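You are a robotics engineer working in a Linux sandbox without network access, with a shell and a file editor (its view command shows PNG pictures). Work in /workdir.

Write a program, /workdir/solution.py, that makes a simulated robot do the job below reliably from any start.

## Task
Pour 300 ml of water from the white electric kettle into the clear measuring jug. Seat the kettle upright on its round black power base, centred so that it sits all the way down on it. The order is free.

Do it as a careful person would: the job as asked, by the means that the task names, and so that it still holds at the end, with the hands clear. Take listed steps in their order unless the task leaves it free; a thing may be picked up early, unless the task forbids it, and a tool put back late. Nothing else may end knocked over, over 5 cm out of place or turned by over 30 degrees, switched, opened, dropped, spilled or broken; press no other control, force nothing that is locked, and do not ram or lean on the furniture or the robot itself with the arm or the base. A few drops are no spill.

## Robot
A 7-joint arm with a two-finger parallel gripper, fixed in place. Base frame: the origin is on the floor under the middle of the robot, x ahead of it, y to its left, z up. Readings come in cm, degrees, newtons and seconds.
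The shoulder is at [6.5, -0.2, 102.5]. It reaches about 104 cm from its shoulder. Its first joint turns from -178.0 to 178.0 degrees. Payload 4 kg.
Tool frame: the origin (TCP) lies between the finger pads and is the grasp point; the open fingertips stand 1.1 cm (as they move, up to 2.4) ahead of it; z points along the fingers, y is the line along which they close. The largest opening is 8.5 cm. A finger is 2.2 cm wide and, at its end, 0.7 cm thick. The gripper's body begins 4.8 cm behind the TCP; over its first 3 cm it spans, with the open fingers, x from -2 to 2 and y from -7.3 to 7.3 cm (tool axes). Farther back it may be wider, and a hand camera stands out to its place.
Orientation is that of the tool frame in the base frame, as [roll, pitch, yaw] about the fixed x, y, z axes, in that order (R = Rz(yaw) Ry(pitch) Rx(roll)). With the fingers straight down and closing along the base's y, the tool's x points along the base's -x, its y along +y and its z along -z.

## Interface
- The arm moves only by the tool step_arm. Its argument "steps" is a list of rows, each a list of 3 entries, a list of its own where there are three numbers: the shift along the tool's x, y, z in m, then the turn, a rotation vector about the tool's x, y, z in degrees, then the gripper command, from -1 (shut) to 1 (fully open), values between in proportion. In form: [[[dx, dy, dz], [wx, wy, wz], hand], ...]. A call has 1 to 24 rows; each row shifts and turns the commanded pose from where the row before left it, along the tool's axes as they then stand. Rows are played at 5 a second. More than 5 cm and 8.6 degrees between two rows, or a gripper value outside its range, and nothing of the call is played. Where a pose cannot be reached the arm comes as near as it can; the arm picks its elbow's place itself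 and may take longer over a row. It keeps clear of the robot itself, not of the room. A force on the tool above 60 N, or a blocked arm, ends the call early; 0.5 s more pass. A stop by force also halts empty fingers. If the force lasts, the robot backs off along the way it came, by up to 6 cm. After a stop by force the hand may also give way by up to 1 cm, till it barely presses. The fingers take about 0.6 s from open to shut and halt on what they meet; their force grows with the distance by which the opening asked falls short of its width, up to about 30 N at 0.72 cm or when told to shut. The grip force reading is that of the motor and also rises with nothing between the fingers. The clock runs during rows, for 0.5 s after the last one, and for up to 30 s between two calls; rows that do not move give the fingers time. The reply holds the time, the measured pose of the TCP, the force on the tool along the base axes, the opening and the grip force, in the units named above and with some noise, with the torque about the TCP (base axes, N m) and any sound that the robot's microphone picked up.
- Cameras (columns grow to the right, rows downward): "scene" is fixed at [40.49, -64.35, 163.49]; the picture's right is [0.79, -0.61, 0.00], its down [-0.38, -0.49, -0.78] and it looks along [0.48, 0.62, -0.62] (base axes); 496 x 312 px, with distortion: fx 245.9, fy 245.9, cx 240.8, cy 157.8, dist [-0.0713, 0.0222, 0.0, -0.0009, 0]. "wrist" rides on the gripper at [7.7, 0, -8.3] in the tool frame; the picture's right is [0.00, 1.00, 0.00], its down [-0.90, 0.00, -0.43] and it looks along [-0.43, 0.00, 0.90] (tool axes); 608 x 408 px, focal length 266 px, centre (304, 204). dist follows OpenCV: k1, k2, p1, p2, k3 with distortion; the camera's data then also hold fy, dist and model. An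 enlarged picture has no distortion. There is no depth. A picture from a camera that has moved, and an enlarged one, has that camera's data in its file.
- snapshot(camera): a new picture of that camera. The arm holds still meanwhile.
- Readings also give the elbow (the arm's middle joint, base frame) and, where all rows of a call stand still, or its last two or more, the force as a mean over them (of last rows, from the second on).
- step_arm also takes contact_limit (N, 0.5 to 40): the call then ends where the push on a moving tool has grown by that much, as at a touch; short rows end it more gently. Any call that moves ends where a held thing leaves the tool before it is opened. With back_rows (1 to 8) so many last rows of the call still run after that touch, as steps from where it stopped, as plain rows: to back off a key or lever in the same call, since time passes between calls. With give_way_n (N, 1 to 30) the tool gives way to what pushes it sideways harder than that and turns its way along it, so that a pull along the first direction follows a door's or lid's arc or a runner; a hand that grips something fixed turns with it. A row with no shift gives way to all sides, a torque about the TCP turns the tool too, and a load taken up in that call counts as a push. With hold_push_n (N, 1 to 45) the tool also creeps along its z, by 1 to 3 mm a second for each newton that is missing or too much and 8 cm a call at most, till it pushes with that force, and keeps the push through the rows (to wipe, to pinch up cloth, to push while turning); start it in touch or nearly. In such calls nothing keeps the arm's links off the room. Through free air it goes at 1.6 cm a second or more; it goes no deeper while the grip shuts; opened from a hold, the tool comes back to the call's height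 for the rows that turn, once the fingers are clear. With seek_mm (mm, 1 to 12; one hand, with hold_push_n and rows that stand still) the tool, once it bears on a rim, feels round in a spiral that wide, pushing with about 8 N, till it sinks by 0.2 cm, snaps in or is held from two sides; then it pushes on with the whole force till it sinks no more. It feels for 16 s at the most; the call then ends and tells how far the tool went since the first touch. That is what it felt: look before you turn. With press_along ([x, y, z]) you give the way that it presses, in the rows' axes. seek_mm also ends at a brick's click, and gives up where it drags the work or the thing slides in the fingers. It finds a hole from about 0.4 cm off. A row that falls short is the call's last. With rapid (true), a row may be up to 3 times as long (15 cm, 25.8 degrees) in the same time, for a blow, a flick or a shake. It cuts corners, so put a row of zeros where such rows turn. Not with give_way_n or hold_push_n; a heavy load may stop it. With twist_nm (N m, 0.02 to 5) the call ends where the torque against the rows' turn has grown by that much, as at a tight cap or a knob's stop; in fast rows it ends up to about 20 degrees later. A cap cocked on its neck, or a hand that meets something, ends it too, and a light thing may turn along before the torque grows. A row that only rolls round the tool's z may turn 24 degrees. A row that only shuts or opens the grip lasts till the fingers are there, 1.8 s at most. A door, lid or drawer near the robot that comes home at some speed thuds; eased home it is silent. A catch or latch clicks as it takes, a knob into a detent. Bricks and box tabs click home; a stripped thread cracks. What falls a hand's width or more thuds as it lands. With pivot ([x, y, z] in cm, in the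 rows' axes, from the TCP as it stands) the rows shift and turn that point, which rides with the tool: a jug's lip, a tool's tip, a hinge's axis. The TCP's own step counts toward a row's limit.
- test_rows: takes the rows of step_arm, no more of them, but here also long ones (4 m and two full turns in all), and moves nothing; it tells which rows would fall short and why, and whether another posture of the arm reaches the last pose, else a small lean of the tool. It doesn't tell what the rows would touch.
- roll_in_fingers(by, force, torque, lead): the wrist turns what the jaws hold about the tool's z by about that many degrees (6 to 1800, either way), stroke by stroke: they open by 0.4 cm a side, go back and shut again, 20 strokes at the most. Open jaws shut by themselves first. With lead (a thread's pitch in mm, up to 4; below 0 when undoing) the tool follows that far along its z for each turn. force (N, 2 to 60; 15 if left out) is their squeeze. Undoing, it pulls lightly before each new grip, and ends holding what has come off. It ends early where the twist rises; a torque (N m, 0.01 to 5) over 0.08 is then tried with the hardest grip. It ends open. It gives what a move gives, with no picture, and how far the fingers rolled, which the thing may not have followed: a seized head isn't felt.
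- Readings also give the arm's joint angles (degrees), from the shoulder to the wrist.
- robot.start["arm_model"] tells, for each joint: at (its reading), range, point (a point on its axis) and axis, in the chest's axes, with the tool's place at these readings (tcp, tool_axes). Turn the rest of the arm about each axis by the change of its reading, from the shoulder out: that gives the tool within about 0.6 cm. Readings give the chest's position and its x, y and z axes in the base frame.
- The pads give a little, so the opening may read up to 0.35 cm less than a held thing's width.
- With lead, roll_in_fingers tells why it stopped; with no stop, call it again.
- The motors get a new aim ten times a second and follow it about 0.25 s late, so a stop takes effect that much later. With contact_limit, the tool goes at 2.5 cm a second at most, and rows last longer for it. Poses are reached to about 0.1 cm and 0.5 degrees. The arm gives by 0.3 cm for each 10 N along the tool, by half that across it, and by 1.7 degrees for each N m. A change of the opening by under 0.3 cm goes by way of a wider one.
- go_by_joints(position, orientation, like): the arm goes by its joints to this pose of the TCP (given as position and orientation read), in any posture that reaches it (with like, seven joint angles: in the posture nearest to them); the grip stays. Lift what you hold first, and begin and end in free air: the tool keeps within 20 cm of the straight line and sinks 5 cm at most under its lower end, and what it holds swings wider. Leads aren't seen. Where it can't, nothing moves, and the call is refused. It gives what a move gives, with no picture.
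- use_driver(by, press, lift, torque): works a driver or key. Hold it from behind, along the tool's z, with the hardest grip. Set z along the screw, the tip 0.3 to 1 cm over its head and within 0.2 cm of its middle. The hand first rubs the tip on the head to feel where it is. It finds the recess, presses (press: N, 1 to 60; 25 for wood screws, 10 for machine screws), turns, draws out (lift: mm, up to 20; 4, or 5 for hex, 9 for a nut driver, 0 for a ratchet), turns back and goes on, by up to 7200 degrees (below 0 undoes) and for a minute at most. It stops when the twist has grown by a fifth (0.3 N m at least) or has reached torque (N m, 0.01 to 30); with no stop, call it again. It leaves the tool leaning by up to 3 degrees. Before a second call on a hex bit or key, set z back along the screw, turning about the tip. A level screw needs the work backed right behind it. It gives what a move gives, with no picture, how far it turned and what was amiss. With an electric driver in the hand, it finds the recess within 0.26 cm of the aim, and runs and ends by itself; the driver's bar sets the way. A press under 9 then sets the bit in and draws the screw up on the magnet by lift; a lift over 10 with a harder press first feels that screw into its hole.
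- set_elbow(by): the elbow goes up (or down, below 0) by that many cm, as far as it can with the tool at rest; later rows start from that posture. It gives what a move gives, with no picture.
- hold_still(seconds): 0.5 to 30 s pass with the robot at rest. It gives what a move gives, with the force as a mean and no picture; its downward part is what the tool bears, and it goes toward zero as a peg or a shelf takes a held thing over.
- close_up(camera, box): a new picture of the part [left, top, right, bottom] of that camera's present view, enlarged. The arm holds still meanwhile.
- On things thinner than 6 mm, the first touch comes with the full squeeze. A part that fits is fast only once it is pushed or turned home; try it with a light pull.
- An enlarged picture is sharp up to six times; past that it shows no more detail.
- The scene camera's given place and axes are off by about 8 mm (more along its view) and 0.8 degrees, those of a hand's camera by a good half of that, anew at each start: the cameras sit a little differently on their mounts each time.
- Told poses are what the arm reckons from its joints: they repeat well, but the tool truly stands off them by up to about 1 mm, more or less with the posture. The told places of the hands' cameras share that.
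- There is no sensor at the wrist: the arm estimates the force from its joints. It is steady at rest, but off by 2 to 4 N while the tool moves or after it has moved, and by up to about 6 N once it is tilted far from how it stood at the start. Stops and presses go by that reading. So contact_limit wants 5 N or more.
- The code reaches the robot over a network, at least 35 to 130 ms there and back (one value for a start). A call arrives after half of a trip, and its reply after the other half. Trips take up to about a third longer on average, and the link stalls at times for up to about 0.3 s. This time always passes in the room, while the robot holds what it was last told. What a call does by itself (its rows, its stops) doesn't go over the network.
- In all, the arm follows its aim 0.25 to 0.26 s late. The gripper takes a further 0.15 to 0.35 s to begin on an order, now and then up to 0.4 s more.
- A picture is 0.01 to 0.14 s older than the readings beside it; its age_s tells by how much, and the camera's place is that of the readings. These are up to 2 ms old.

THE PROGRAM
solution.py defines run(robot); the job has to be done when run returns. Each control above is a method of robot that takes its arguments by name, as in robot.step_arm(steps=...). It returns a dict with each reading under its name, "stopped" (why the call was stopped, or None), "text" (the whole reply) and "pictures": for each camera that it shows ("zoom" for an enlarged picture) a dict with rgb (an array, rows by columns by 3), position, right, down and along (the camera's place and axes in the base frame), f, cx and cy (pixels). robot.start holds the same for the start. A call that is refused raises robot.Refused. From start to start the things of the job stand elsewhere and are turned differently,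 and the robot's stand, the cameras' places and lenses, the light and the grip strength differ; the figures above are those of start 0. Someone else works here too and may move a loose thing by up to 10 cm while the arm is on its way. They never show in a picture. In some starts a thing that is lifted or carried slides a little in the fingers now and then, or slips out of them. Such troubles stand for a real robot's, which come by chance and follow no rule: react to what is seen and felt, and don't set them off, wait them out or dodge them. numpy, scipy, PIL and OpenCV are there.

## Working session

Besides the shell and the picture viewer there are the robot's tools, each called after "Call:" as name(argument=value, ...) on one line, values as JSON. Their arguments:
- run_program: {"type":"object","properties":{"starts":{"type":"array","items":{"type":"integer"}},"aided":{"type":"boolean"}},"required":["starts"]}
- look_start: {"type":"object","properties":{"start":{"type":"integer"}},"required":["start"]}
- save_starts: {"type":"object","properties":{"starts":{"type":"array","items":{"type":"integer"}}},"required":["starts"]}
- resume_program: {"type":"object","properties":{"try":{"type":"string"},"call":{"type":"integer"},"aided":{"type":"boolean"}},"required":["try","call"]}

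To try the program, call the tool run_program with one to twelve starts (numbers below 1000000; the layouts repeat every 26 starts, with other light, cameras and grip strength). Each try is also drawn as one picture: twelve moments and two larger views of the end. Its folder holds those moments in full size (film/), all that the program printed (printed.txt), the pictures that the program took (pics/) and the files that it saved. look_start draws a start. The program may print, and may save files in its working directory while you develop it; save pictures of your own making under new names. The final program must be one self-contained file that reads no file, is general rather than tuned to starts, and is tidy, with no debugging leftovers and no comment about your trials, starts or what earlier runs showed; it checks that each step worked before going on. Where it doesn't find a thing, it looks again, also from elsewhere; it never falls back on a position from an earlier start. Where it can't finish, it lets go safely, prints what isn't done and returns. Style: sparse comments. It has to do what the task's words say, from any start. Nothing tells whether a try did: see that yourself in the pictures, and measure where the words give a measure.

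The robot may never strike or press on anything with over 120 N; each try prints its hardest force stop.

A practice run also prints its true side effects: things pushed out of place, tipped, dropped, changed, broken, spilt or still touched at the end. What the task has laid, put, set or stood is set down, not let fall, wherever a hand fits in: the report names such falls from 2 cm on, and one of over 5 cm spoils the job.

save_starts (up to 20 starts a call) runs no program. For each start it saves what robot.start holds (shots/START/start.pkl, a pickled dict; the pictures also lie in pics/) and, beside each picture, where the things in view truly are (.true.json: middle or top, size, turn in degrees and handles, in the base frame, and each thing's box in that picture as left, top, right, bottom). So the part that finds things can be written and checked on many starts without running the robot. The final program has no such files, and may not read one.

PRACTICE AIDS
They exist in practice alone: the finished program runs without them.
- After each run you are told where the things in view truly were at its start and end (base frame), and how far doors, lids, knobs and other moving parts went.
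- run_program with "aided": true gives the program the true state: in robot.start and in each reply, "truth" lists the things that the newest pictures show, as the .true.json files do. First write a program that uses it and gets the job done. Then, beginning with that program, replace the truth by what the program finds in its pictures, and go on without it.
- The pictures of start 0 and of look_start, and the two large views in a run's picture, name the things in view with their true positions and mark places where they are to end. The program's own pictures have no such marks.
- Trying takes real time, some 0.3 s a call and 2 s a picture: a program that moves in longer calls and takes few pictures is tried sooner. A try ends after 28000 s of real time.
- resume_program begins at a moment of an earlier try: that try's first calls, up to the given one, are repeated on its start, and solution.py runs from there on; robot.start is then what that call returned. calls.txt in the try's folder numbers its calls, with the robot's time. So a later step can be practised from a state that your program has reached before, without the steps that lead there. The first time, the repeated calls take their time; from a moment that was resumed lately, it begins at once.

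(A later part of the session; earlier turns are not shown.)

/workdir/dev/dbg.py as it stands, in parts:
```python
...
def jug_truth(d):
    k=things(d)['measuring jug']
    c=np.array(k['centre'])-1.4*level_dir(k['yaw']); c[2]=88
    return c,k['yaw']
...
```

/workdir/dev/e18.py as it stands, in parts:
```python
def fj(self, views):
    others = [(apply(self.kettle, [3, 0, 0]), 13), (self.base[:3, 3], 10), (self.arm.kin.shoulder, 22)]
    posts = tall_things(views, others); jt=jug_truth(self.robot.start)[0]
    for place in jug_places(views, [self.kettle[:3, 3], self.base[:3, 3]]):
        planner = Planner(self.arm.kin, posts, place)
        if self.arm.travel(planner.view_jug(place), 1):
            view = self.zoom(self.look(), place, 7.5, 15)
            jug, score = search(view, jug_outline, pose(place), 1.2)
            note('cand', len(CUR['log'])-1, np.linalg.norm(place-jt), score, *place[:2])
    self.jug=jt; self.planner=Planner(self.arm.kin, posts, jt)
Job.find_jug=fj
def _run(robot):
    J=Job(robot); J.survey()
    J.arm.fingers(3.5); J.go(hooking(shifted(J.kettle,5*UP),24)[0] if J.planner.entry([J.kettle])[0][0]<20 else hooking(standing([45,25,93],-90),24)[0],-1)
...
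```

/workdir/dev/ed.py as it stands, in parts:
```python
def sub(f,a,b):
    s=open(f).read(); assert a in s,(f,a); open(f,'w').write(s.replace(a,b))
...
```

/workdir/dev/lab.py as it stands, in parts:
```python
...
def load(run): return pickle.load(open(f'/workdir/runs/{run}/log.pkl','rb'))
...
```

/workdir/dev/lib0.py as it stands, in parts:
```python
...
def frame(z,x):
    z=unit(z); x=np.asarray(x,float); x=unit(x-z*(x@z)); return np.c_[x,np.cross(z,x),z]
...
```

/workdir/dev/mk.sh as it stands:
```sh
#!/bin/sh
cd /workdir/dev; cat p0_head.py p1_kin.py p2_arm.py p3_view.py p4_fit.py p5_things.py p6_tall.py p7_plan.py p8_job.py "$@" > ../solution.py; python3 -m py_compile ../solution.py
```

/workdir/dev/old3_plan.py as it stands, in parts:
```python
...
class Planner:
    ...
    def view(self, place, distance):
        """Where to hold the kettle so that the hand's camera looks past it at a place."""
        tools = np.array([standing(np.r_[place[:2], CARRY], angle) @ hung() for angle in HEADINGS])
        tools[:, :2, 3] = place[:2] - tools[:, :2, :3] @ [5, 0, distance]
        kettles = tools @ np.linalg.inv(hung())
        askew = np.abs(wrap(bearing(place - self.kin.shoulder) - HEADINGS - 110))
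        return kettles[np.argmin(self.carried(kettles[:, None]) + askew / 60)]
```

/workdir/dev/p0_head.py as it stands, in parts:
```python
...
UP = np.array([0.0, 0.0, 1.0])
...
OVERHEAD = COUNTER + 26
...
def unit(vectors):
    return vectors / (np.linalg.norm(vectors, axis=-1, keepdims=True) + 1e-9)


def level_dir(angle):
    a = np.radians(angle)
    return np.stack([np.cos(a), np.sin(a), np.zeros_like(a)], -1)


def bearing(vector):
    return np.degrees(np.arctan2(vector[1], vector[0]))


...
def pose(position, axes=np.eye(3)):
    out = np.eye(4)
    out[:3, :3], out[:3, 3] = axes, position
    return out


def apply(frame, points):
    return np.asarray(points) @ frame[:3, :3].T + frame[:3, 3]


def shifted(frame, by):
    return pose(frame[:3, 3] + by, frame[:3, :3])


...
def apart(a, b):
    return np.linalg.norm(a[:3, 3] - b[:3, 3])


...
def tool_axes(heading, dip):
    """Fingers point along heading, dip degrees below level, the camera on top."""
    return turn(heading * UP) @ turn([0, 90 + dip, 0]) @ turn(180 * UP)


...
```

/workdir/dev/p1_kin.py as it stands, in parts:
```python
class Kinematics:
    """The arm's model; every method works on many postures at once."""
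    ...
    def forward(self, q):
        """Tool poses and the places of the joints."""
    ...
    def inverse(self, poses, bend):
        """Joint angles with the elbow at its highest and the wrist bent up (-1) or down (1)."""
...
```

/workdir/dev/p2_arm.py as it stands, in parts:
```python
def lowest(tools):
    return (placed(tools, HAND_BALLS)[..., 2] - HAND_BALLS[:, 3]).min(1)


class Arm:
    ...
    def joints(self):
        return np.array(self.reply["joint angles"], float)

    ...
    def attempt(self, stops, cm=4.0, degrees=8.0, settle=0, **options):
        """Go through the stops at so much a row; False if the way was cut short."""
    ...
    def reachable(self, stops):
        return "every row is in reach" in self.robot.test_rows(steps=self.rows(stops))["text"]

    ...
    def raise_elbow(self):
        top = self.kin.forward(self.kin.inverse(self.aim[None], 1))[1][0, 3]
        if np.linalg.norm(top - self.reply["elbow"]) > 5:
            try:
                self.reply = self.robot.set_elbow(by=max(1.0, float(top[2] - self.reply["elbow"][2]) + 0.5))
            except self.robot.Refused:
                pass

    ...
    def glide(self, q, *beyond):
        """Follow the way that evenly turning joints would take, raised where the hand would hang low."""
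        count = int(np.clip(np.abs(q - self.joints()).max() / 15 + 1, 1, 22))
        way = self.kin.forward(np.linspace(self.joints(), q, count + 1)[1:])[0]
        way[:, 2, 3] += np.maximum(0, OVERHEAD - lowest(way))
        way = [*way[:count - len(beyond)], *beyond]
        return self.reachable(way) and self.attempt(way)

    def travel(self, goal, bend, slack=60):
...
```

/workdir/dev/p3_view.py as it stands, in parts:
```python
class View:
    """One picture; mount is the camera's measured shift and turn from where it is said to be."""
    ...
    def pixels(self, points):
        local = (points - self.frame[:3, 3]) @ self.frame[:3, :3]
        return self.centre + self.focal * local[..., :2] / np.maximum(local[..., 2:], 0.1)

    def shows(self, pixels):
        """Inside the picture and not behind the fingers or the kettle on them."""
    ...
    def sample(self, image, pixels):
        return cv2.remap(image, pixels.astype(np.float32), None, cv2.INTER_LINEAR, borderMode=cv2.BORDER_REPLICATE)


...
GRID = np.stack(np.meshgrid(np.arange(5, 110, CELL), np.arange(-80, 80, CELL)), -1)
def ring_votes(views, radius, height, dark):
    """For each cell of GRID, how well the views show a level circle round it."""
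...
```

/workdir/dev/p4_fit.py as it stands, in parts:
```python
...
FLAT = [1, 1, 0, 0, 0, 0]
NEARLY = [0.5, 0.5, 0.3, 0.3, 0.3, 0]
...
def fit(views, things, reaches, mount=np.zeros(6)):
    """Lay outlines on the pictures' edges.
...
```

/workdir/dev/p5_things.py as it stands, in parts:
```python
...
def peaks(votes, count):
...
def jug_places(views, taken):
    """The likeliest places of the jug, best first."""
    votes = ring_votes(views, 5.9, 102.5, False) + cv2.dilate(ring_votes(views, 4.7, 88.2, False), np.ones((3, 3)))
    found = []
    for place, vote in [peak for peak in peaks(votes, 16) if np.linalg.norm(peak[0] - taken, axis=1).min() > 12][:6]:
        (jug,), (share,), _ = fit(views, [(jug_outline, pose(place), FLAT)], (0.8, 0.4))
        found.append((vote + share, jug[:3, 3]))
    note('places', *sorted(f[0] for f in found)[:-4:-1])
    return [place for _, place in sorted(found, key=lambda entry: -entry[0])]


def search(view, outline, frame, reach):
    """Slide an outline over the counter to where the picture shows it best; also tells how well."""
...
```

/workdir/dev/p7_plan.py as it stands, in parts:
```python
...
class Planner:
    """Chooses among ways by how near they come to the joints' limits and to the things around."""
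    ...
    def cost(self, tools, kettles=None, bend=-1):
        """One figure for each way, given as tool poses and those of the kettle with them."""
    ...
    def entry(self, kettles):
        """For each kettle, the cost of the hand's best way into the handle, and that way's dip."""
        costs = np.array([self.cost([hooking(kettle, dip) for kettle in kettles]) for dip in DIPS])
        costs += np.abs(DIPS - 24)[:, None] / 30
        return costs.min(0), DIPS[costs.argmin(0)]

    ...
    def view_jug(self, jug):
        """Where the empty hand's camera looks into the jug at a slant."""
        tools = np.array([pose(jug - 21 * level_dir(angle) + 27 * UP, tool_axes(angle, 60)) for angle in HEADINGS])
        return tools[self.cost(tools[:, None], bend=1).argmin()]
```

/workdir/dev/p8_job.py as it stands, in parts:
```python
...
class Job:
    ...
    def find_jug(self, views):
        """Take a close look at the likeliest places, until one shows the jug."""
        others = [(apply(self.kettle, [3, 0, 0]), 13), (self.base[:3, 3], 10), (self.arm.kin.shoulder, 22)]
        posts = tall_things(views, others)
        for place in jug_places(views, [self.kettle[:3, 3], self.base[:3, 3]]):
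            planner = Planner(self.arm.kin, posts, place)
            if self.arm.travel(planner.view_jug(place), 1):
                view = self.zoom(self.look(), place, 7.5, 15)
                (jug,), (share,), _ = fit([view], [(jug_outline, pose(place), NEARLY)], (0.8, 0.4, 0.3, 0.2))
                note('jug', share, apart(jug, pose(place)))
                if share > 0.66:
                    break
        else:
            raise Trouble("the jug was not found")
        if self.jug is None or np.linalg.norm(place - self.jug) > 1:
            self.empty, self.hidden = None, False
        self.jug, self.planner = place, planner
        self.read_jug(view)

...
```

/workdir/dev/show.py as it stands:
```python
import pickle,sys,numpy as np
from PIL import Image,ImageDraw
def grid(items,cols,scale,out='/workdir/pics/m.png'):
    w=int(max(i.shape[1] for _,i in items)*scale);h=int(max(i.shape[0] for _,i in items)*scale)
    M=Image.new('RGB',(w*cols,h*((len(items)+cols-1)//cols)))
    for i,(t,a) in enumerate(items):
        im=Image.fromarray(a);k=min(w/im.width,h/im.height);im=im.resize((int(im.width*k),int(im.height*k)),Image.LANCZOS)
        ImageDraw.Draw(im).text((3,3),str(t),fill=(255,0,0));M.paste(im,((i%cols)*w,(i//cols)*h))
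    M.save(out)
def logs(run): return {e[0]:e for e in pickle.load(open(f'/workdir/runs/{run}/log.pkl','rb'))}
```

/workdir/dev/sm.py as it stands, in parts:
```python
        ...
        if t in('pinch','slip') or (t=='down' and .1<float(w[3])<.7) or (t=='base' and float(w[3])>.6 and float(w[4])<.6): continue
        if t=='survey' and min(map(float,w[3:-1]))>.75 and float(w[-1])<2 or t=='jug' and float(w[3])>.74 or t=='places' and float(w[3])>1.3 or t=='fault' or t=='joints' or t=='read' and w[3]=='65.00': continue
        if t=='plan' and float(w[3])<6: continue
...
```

```bash
cd /workdir/dev; sed -n 1,75p ../runs/040_start20/calls.txt | cut -c1-150 | sed -n 1,12p; python3 - <<'EOF'
import pickle,numpy as np
L=pickle.load(open('/workdir/runs/040_start20/log.pkl','rb'))
for i,e in enumerate(L[:23]): print(i,e[0][:20],np.round(e[2]),np.round(e[4]))
L=pickle.load(open('/workdir/runs/040_start24/log.pkl','rb'))
for i,e in enumerate(L[:17]): print(i,e[0][:20],np.round(e[2]),np.round(e[4]))
EOF
```

```text
1 1.3 s step_arm
2 1.4 s test_rows
3 6.9 s step_arm
4 9.3 s step_arm
5 9.4 s snapshot
6 9.5 s test_rows
7 10.9 s step_arm
8 11.0 s snapshot
9 11.1 s test_rows
10 12.6 s step_arm
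11 12.7 s snapshot
12 12.8 s test_rows
0 start [ 36. -11. 124.] [   5.    2.   27.   69.   -1.  109. -159.]
1 start [ 36. -11. 124.] [   5.    2.   27.   69.   -1.  109. -159.]
2 survey/survey [ 20.  21. 133.] [ 51. -15.  -2.  68.  -1. 106.   2.]
3 survey/survey [ 26.  14. 133.] [ 44. -16.   4.  68.   3. 106.  -3.]
4 survey/survey [ 30.   6. 133.] [ 39. -16.  11.  69.   8. 107.  -9.]
5 survey/survey [ 31.  -2. 133.] [ 33. -18.  17.  69.  13. 108. -15.]
6 survey/survey [ 29. -11. 133.] [ 26. -19.  22.  69.  18. 109. -20.]
7 survey/survey [ 24. -18. 133.] [ 19. -21.  25.  69.  24. 111. -27.]
8 survey/survey [ 37. -22. 133.] [ 22. -25.  23.  89.  34.  72. -29.]
9 survey/survey [ 43. -10. 133.] [ 30. -23.  20.  89.  27.  69. -24.]
10 survey/survey [ 44.   3. 133.] [ 40. -22.  16.  88.  20.  67. -18.]
11 survey/survey [ 40.  16. 133.] [ 49. -21.  11.  89.  14.  65. -12.]
12 survey/survey [ 33.  27. 133.] [ 59. -20.   7.  88.   8.  64.  -6.]
13 inspect_base/find_ke [ 75.  14. 117.] [ 36.  32.  22.  61.  25.  56. -53.]
14 Zinspect_base/find_k [ 75.  14. 117.] [ 36.  32.  22.  61.  25.  56. -53.]
15 inspect_base/find_ke [ 74.   7. 117.] [ -1.  20. -10.  78.   8.  34.  -5.]
16 Zinspect_base/find_k [ 74.   7. 117.] [ -1.  20. -10.  78.   8.  34.  -5.]
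17 inspect_base/find_ke [ 76.   1. 117.] [-31.  35. -35.  59. -14.  54.  48.]
18 Zinspect_base/find_k [ 76.   1. 117.] [-31.  35. -35.  59. -14.  54.  48.]
19 find_jug/survey/surv [ 23. -14. 115.] [-93. -13.  -9. 106. -30.  99. 112.]
20 Zfind_jug/survey/sur [ 23. -14. 115.] [-93. -13.  -9. 106. -30.  99. 112.]
21 survey/survey [ 23.  24. 117.] [-56. -59. -21. 107. -49. 103.  11.]
22 survey/survey [ 22.  15. 133.] [ 42. -19.  -0.  70.  -0. 108.   0.]
0 start [ 37.  -6. 124.] [  20.    2.   33.   70.   -1.  109. -168.]
1 start [ 37.  -6. 124.] [  20.    2.   33.   70.   -1.  109. -168.]
2 survey/survey [ 20.  21. 133.] [ 66. -16.   5.  69.   4. 106.  -4.]
3 survey/survey [ 26.  14. 133.] [ 60. -17.  12.  69.   8. 106.  -9.]
4 survey/survey [ 30.   7. 133.] [ 52. -18.  17.  69.  13. 107. -14.]
5 survey/survey [ 31.  -2. 133.] [ 46. -19.  22.  69.  18. 109. -20.]
6 survey/survey [ 29. -11. 133.] [ 39. -22.  25.  69.  24. 111. -27.]
7 survey/survey [ 24. -18. 133.] [ 28. -23.  27.  69.  28. 113. -32.]
8 survey/survey [ 37. -22. 133.] [ 31. -27.  26.  88.  40.  76. -34.]
9 survey/survey [ 43. -10. 133.] [ 40. -25.  23.  89.  34.  72. -29.]
10 survey/survey [ 44.   3. 133.] [ 50. -23.  20.  89.  27.  68. -23.]
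11 survey/survey [ 40.  16. 133.] [ 59. -22.  15.  88.  20.  67. -17.]
12 survey/survey [ 33.  27. 133.] [ 68. -21.  11.  88.  13.  65. -12.]
13 find_jug/survey/surv [ 19.  18. 115.] [  54.   -8.  -31.  101.   23.   98. -113.]
14 Zfind_jug/survey/sur [ 19.  18. 115.] [  54.   -8.  -31.  101.   23.   98. -113.]
15 see_kettle/hook_kett [ 26.  36. 121.] [  66.   10.  -44.  102. -111.  -97.  -25.]
16 see_kettle/hook_kett [27. 36. 99.] [  92.   40.  -19.  125. -100.  -93.  -76.]
```

```bash
cd /workdir/dev; cat ../runs/041_start104/pics/047_zoom.json | head -c 600; echo; ls -d ../runs/03[6-9]* | tr '\n' ' '; cat > t57.py <<'EOF'
exec(open('lab.py').read()); import sys,os
from PIL import Image
# collect close looks at jug candidates: (name, picture, mount, place, is_true)
C=[]
def aimed(p):
    # place the zoom was aimed at: centre ray down to mid height
    V=View(p,True); h,w=V.gray.shape
    r=V.frame[:3,:3]@np.r_[(np.array([w/2,h/2])-V.centre)/V.focal,1]; e=V.frame[:3,3]
    return e+r*(96.5-e[2])/r[2]
for d in sorted(glob.glob('../runs/037*')):
    L=load(d.split('/')[-1]); J=pickle.load(open(d+'/job.pkl','rb')); tj=jug_truth({'truth':L[0][5]})[0]
    for l in open(d+'/notes.txt'):
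        w=l.split()
        if w[2]!='cand': continue
        P=np.array([float(w[6]),float(w[7]),88])
        C.append((d[8:],L[int(w[3])][1],J['wrist_mount'],P,np.linalg.norm(P-tj)<2))
for d in sorted(glob.glob('../runs/040*')):
    L=load(d.split('/')[-1]); J=pickle.load(open(d+'/job.pkl','rb')); tj=jug_truth({'truth':L[0][5]})[0]; seen=[]
    for i,e in enumerate(L):
        if e[0].startswith('Z') and 'find_jug' in e[0]:
            R=Rotation.from_euler('xyz',e[3],degrees=True).as_matrix(); P=np.array(e[2])+21*unit(R[:,2]*[1,1,0])-27*UP
            if abs(P[2]-88)>1 or any(np.linalg.norm(P-s)<.1 for s in seen): continue
            P[2]=88; seen.append(P)
            C.append((d[8:],e[1],J['wrist_mount'],P,np.linalg.norm(P-tj)<2))
pickle.dump(C,open('cands.pkl','wb')); print(len(C),sum(c[-1] for c in C))
EOF
python3 t57.py
```

```text
{"position": [76.99, -10.77, 126.07], "right": [-0.5014, -0.8652, 0.0034], "down": [-0.8628, 0.4996, -0.0779], "along": [0.0657, -0.042, -0.9969], "f": 724.7, "cx": 306.7, "cy": 554.9, "age_s": 0.099}
../runs/036_start12 ../runs/036_start13 ../runs/036_start14 ../runs/036_start15 ../runs/036_start16 ../runs/036_start17 ../runs/036_start20 ../runs/036_start4 ../runs/036_start5 ../runs/036_start9 ../runs/037_start30 ../runs/037_start32 ../runs/037_start34 ../runs/037_start4 ../runs/037_start43 ../runs/037_start44 ../runs/037_start47 ../runs/037_start56 ../runs/038_start12 ../runs/038_start19 ../runs/038_start20 ../runs/039_start12 ../runs/039_start19 ../runs/039_start20 83 31
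```

```bash
cd /workdir/dev; cat >> lab.py <<'EOF'
def pics(run,kind='wrist'):
    from PIL import Image
    out=[]
    for f in sorted(glob.glob(f'/workdir/runs/{run}/pics/*_{kind}.json')):
        p=json.load(open(f)); p['rgb']=np.array(Image.open(f[:-4]+'png').convert('RGB')); p['n']=int(f.split('/')[-1][:3]); out.append(p)
    return out
EOF
cat > t58.py <<'EOF'
exec(open('lab.py').read()); import sys
def note(*a,**k): pass
P=pics('041_start104'); V=[View(p) for p in P[1:12]]
tj=np.array([41.1,-1.8,88])-1.4*level_dir(111.)
r=ring_votes(V,5.9,102.5,False); f=cv2.dilate(ring_votes(V,4.7,88.2,False),np.ones((3,3)))
for place,vote in peaks(r+f,10):
    i=np.unravel_index(np.linalg.norm(GRID-place[:2],axis=-1).argmin(),r.shape)
    (jug,),(sh,),_=fit(V,[(jug_outline,pose(place),FLAT)],(.8,.4))
    print(place,'rim %.2f foot %.2f share %.2f'%(r[i],f[i],sh),'TRUE' if np.linalg.norm(place-tj)<2 else '')
it=[(str(p['n']),p['rgb']) for p in (P[3],P[4],P[5],P[9])]+[('z%d'%p['n'],p['rgb']) for p in pics('041_start104','zoom')[:5]]
grid(it,3,.8)
EOF
python3 t58.py
```

```text
[41.4 -3.6 88. ] rim 0.50 foot 0.48 share 0.62 TRUE
[ 92.6 -20.   88. ] rim 0.40 foot 0.19 share 0.46 
[34.2 23.2 88. ] rim 0.36 foot 0.19 share 0.42 
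[65.8 27.2 88. ] rim 0.21 foot 0.28 share 0.56 
[88.2 -8.  88. ] rim 0.15 foot 0.33 share 0.55 
[ 42.6 -24.8  88. ] rim 0.11 foot 0.36 share 0.50 
[78.6  8.  88. ] rim 0.04 foot 0.39 share 0.45 
[93.4 18.  88. ] rim 0.22 foot 0.21 share 0.50 
[ 92.2 -32.   88. ] rim 0.22 foot 0.19 share 0.40 
[ 71.  -29.6  88. ] rim 0.26 foot 0.14 share 0.51 
```

View /workdir/pics/m.png

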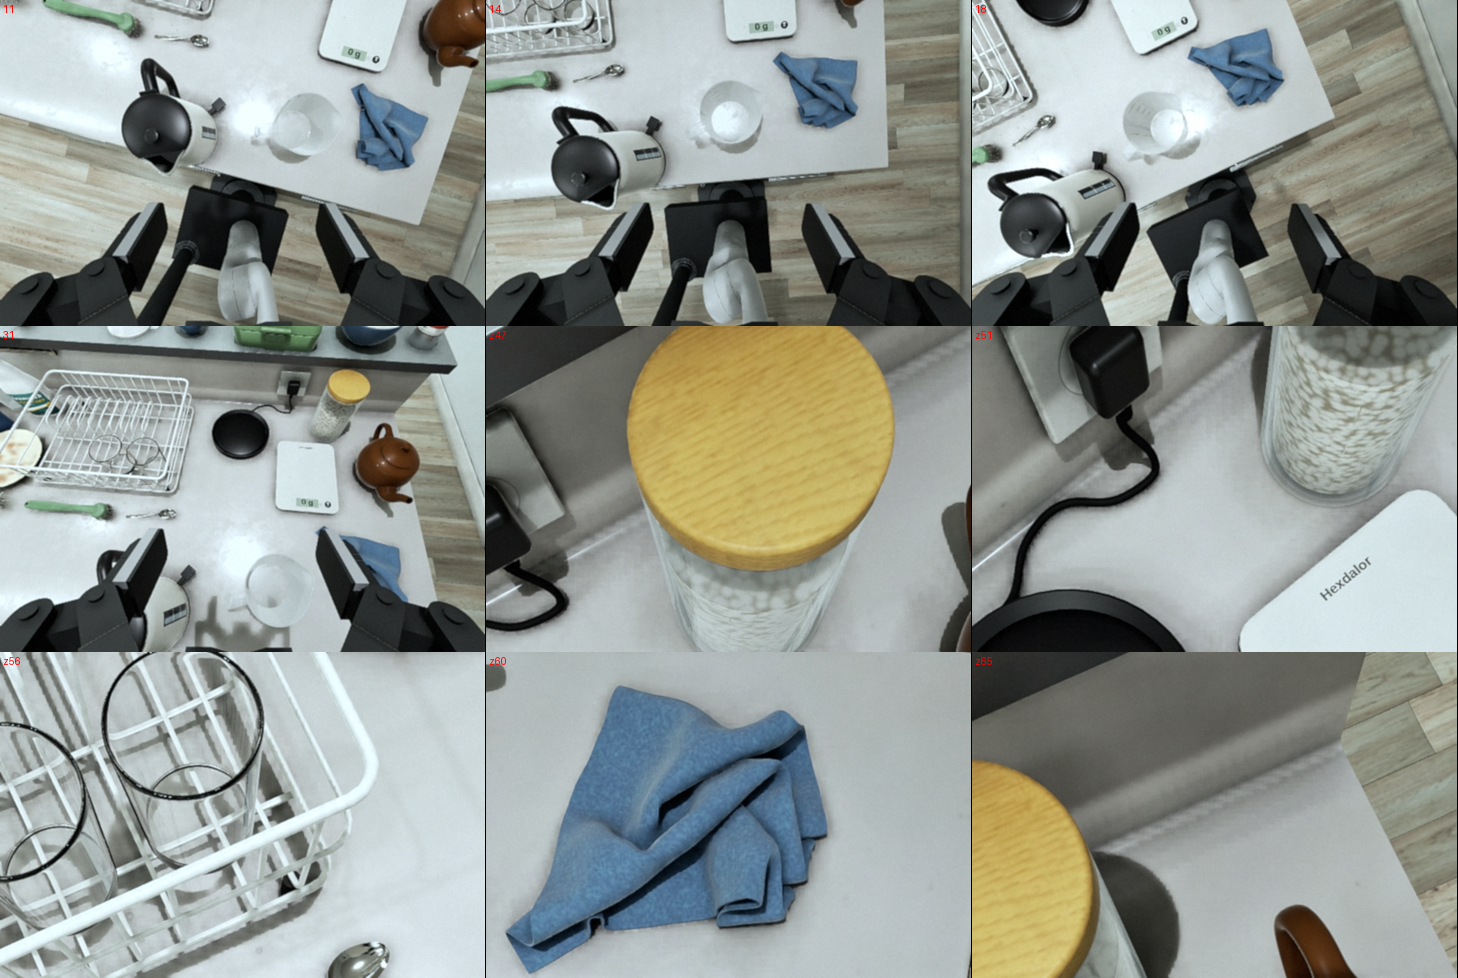

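```bash
cd /workdir/dev; sed -n 38,47p ../runs/041_start104/calls.txt; cat > t59.py <<'EOF'
exec(open('lab.py').read()); import sys
S=pickle.load(open('/workdir/shots/0/start.pkl','rb')); kin=Kinematics(S)
pl=Planner(kin,np.array([[200,0,90.]]),np.array([41.4,-3.6,88]))
T=pl.view_jug(np.array([41.4,-3.6,88])); print(T[:3,3],kin.inverse(T[None],1),kin.hand,kin.upper,kin.fore)
lay={}
for s in range(26):
    S=pickle.load(open(f'/workdir/shots/{s}/start.pkl','rb')); kin=Kinematics(S)
    tr=json.load(open(glob.glob(f'/workdir/shots/{s}/pics/*scene.true.json')[0])); 
    tr=tr if isinstance(tr,list) else tr.get('things',tr)
    j=jug_truth({'truth':tr})[0]; lay[s]=j
    print(s,j,'r %.0f b %.0f'%(np.hypot(*(j-kin.shoulder)[:2]),bearing(j-kin.shoulder)),kin.shoulder)
pickle.dump(lay,open('jugs.pkl','wb'))
EOF
python3 t59.py
```

```text
38 38.7 s step_arm
39 38.9 s snapshot
40 39.0 s close_up
41 39.1 s test_rows
42 41.0 s step_arm
43 41.1 s snapshot
44 41.2 s close_up
45 41.4 s test_rows
46 45.1 s step_arm
47 45.3 s snapshot
[ 23.21 -14.1  115.  ] [[-80.09 -12.68  -0.   105.81 -28.24  97.13 109.09]] 30.950001759725268 42.07997532579171 31.438545994506654
0 [41.6  -3.11 88.  ] r 36 b -5 [  6.    -0.01 102.47]
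1 [32.26  1.16 88.  ] r 26 b 3 [  5.98  -0.01 102.48]
2 [31.53  3.13 88.  ] r 26 b 7 [  6.    -0.01 102.47]
3 [37.92 16.47 88.  ] r 36 b 27 [  5.97  -0.   102.48]
4 [30.24  4.87 88.  ] r 25 b 11 [  5.99  -0.01 102.49]
5 [35.61 -6.89 88.  ] r 30 b -13 [  6.     0.01 102.47]
6 [ 22.8  -19.72  88.  ] r 26 b -50 [  6.01   0.   102.49]
7 [37.37  2.2  88.  ] r 31 b 4 [  5.99  -0.01 102.47]
8 [45.87  6.79 88.  ] r 40 b 10 [  6.    -0.01 102.47]
9 [37.89  3.65 88.  ] r 32 b 7 [  6.01   0.   102.48]
10 [41.4  15.25 88.  ] r 39 b 23 [  6.    -0.   102.46]
11 [33.96 14.29 88.  ] r 31 b 27 [  6.01  -0.01 102.48]
12 [44.97  0.17 88.  ] r 39 b 0 [  5.99  -0.02 102.48]
13 [38.64 -1.91 88.  ] r 33 b -3 [  6.01  -0.02 102.49]
14 [31.18 -7.28 88.  ] r 26 b -16 [  6.    -0.   102.47]
15 [31.94 -5.16 88.  ] r 26 b -11 [  6.02   0.01 102.48]
16 [41.3   8.01 88.  ] r 36 b 13 [  6.02  -0.01 102.48]
17 [30.91  2.6  88.  ] r 25 b 6 [  6.    -0.   102.47]
18 [48.   4.9 88. ] r 42 b 7 [  6.01  -0.   102.48]
19 [33.13 -8.03 88.  ] r 28 b -16 [  5.99  -0.01 102.47]
20 [41.59 -3.75 88.  ] r 36 b -6 [  6.     0.01 102.48]
21 [30.72  5.7  88.  ] r 25 b 13 [  5.98  -0.   102.47]
22 [44.99 15.09 88.  ] r 42 b 21 [  6.02   0.   102.48]
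23 [ 35.65 -36.84  88.  ] r 47 b -51 [  5.99   0.   102.47]
24 [36.91  7.36 88.  ] r 32 b 13 [  6.     0.02 102.47]
25 [ 33.82 -10.86  88.  ] r 30 b -21 [  5.99   0.03 102.45]
```

```bash
cd /workdir/dev; cat > t60.py <<'EOF'
exec(open('lab.py').read()); import sys
C=pickle.load(open('cands.pkl','rb')); R=[]
def marks(view,jug):
    # reddish print on the wall
    a=level_dir(np.arange(0,360,1.5)); h=np.arange(3,13,.1)[:,None,None]
    px=view.pixels(apply(jug,(4.96+.073*h)*a+h*UP))
    rgb=view.rgb.astype(np.float32); red=np.log((rgb[...,0]+8)/(rgb[...,1]+8))
    d=cv2.GaussianBlur(red,(0,0),1)-cv2.medianBlur(red,5) if 0 else cv2.GaussianBlur(red,(0,0),1)-cv2.GaussianBlur(red,(0,0),5)
    return np.percentile(view.sample(d,px)[view.shows(px)],99)
for name,p,m,P,true in C:
    V=View(p,True,m)
    jug,sc=search(V,jug_outline,pose(P),1.2)
    (j2,),(sh,),_=fit([V],[(jug_outline,jug,NEARLY)],(.4,.3,.2))
    (j3,),(sh3,),_=fit([V],[(jug_outline,jug,NEARLY)],(.5,.4))
    sc2=search(V,jug_outline,shifted(j2,[.01,.01,0]),.01)[1]
    R.append((true,sc,sc2,sh,sh3,marks(V,j2),name,P[:2].round()))
for t in (True,False):
    for r in sorted([r for r in R if r[0]==t],key=lambda r:r[2]*(1 if t else -1))[:16]: print(r[0],np.array(r[1:6]),r[6],r[7])
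EOF
python3 t60.py
```

```text
True [0.6  0.56 0.69 0.81 0.05] 040_start25 [ 34. -11.]
True [0.55 0.57 0.87 0.76 0.02] 040_start19 [33. -8.]
True [0.48 0.58 0.85 0.79 0.02] 040_start19 [33. -8.]
True [0.57 0.6  0.8  0.83 0.01] 037_start47 [31.  6.]
True [0.56 0.61 0.78 0.93 0.01] 040_start21 [31.  6.]
True [0.58 0.61 0.78 0.88 0.01] 040_start21 [31.  6.]
True [0.53 0.62 0.79 0.95 0.01] 040_start21 [30.  6.]
True [0.52 0.62 0.8  0.94 0.03] 040_start21 [30.  6.]
True [0.55 0.62 0.8  0.92 0.03] 040_start21 [31.  6.]
True [0.55 0.62 0.91 0.84 0.04] 040_start24 [37.  7.]
True [0.54 0.62 0.81 0.94 0.03] 040_start21 [30.  6.]
True [0.58 0.63 0.82 0.92 0.03] 040_start21 [30.  6.]
True [0.47 0.63 0.81 0.92 0.01] 040_start21 [31.  6.]
True [0.64 0.64 0.89 0.88 0.03] 040_start18 [48.  5.]
True [0.52 0.64 0.8  0.94 0.03] 040_start21 [30.  6.]
True [0.65 0.65 0.78 0.82 0.01] 040_start5 [35. -7.]
False [0.53 0.53 0.49 0.55 0.06] 037_start32 [ 50. -72.]
False [0.41 0.49 0.53 0.62 0.05] 037_start47 [83. -9.]
False [0.48 0.48 0.57 0.56 0.06] 037_start34 [ 92. -10.]
False [0.39 0.48 0.6  0.43 0.05] 040_start4 [ 84. -13.]
False [0.37 0.42 0.44 0.54 0.05] 040_start4 [ 84. -14.]
False [0.36 0.42 0.37 0.51 0.05] 040_start19 [ 83. -18.]
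False [0.31 0.42 0.62 0.65 0.03] 037_start34 [66. 38.]
False [0.4  0.42 0.5  0.73 0.05] 037_start30 [ 84. -14.]
False [0.39 0.41 0.53 0.57 0.09] 040_start4 [ 70. -26.]
False [0.38 0.4  0.56 0.64 0.05] 037_start44 [93. -8.]
False [0.42 0.38 0.51 0.55 0.11] 040_start19 [ 70. -31.]
False [0.34 0.37 0.55 0.65 0.05] 037_start56 [ 83. -13.]
False [0.36 0.37 0.5  0.62 0.05] 037_start4 [ 83. -13.]
False [0.37 0.36 0.44 0.51 0.05] 037_start43 [83. -8.]
False [0.34 0.36 0.52 0.6  0.05] 040_start4 [61. 33.]
False [0.31 0.34 0.47 0.51 0.09] 037_start4 [ 67. -24.]
```

```bash
cd /workdir/dev; cat ed.py; cp p2_arm.py old4_arm.py; cp p8_job.py old4_job.py; cp p7_plan.py old4_plan.py; python3 - <<'EOF'
exec(open('ed.py').read())
sub('p2_arm.py','''        count = int(np.clip(np.abs(q - self.joints()).max() / 15 + 1, 1, 22))
        way = self.kin.forward(np.linspace(self.joints(), q, count + 1)[1:])[0]
        way[:, 2, 3] += np.maximum(0, OVERHEAD - lowest(way))
        way = [*way[:count - len(beyond)], *beyond]
        return self.reachable(way) and self.attempt(way)
''','''        change = np.abs(q - self.joints())
        count = int(min(change.max() / 15 + 1, 22))
        way = self.kin.forward(np.linspace(self.joints(), q, count + 1)[1:])[0]
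        way[:, 2, 3] += np.maximum(0, OVERHEAD - lowest(way))
        for part in np.array_split([*way[:count - len(beyond)], *beyond], int(change[0] / 60 + 1)):
            if not (self.reachable(part) and self.attempt(part)):
                return False
            self.raise_elbow()
        return True
''')
sub('p7_plan.py','''        """Where the empty hand's camera looks into the jug at a slant."""
        tools = np.array([pose(jug - 21 * level_dir(angle) + 27 * UP, tool_axes(angle, 60)) for angle in HEADINGS])
        return tools[self.cost(tools[:, None], bend=1).argmin()]''','''        """Where the empty hand's camera looks into the jug at a slant, ahead of the fingers or back between them."""
        tools = np.array([pose(jug + ahead * level_dir(angle) + 30 * UP, tool_axes(angle, dip))
                          for angle in HEADINGS for ahead, dip in ((-25, 48), (15, 88))])
        q = self.kin.inverse(tools, 1)
        strain = np.abs(q[:, [4, 6]]).sum(1) / 90 + np.maximum(0, -q[:, 1]) / 5
        return tools[np.argmin(self.cost(tools[:, None], bend=1) + strain)]''')
sub('p5_things.py','''    """The likeliest places of the jug, best first."""''','''    """The likeliest places of the jug with their scores, best first."""''')
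sub('p5_things.py','''    return [place for _, place in sorted(found, key=lambda entry: -entry[0])]''','''    return sorted(found, key=lambda entry: -entry[0])''')
sub('p8_job.py','''        for place in jug_places(''','''        for rank, place in jug_places(''')
sub('p8_job.py','''                (jug,), (share,), _ = fit([view], [(jug_outline, pose(place), NEARLY)], (0.8, 0.4, 0.3, 0.2))
                note('jug', share, apart(jug, pose(place)))
                if share > 0.66:
                    break
''','''                jug, score = search(view, jug_outline, pose(place), 1.2)
                share = fit([view], [(jug_outline, jug, NEARLY)], (0.4, 0.3, 0.2))[1][0]
                note('jug', rank / 2 + score + share, rank, score, share, apart(jug, pose(place)))
                if rank / 2 + score + share > 1.78:
                    break
''')
sub('sm.py',"t=='jug' and float(w[3])>.74","t=='jug' and float(w[3])>2")
EOF
cat > t61.py <<'EOF'
exec(open('lab.py').read()); import sys
S=pickle.load(open('/workdir/shots/0/start.pkl','rb')); kin=Kinematics(S)
J=pickle.load(open('jugs.pkl','rb'))
for j in list(J.values())[:13]+[J[23],J[18],np.array([55,0,88.]),np.array([65,0,88.]),np.array([75,0,88.]),np.array([90,-19,88.]),np.array([20,0,88.])]:
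    pl=Planner(kin,np.array([[200,0,90.]]),j); T=pl.view_jug(j); print(j.round(),T[:3,3].round(),kin.inverse(T[None],1).round())
EOF
python3 t61.py; ./mk.sh dbg.py e13.py
```

```text
def sub(f,a,b):
    s=open(f).read(); assert a in s,(f,a); open(f,'w').write(s.replace(a,b))
def cut(f,a,b,new):
    s=open(f).read(); i=s.index(a); j=s.index(b,i) if b else len(s); open(f,'w').write(s[:i]+new+s[j:])
[42. -3. 88.] [ 43.  12. 118.] [[16. 10.  0. 71. -2. 98. 68.]]
[32.  1. 88.] [ 47.   2. 118.] [[ 3. 13.  0. 67. -0. 98.  2.]]
[32.  3. 88.] [ 46.   4. 118.] [[ 6. 12.  0. 68.  0. 98. -1.]]
[38. 16. 88.] [ 44.   3. 118.] [[  6.  10.   0.  71.   2.  98. -71.]]
[30.  5. 88.] [ 45.   7. 118.] [[11. 10.  0. 70.  0. 97. -1.]]
[36. -7. 88.] [ 39. -21. 118.] [[-31.  11.   0.  70.   1.  98. -43.]]
[ 23. -20.  88.] [ 32. -31. 118.] [[-50.  12.   0.  68.   0.  98.  -0.]]
[37.  2. 88.] [ 44. -11. 118.] [[-16.  10.   0.  70.   2.  98. -49.]]
[46.  7. 88.] [ 43.  -8. 118.] [[-10.  10.   0.  71.   2.  99. -89.]]
[38.  4. 88.] [ 44. -10. 118.] [[-13.  11.   0.  70.   2.  98. -51.]]
[41. 15. 88.] [ 33.  28. 118.] [[44. 10.  0. 71. -2. 99. 80.]]
[34. 14. 88.] [ 33.  29. 118.] [[46. 11.  0. 70. -2. 98. 48.]]
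[45.  0. 88.] [ 41.  15. 118.] [[21.  9.  0. 72. -2. 99. 84.]]
[ 36. -37.  88.] [ 36. -12. 118.] [[  17.   -0.   -0.   97.   40.   96. -107.]]
[48.  5. 88.] [ 40.  18. 118.] [[ 26.  11.   0.  70.  -2. 100.  94.]]
[55.  0. 88.] [ 36. -16. 118.] [[-65.   2.   0.  95. -41.  95. 105.]]
[65.  0. 88.] [ 45. -14. 118.] [[-51.   4.   0.  93. -42.  82.  91.]]
[75.  0. 88.] [ 52. -11. 118.] [[-35.   3.   0.  93. -40.  65.  71.]]
[ 90. -19.  88.] [ 66. -13. 118.] [[-10.  13.   0.  82.   5.  44.  -7.]]
[20.  0. 88.] [ 35.   0. 118.] [[ 0. -4. -0. 86.  0. 96. -0.]]
```

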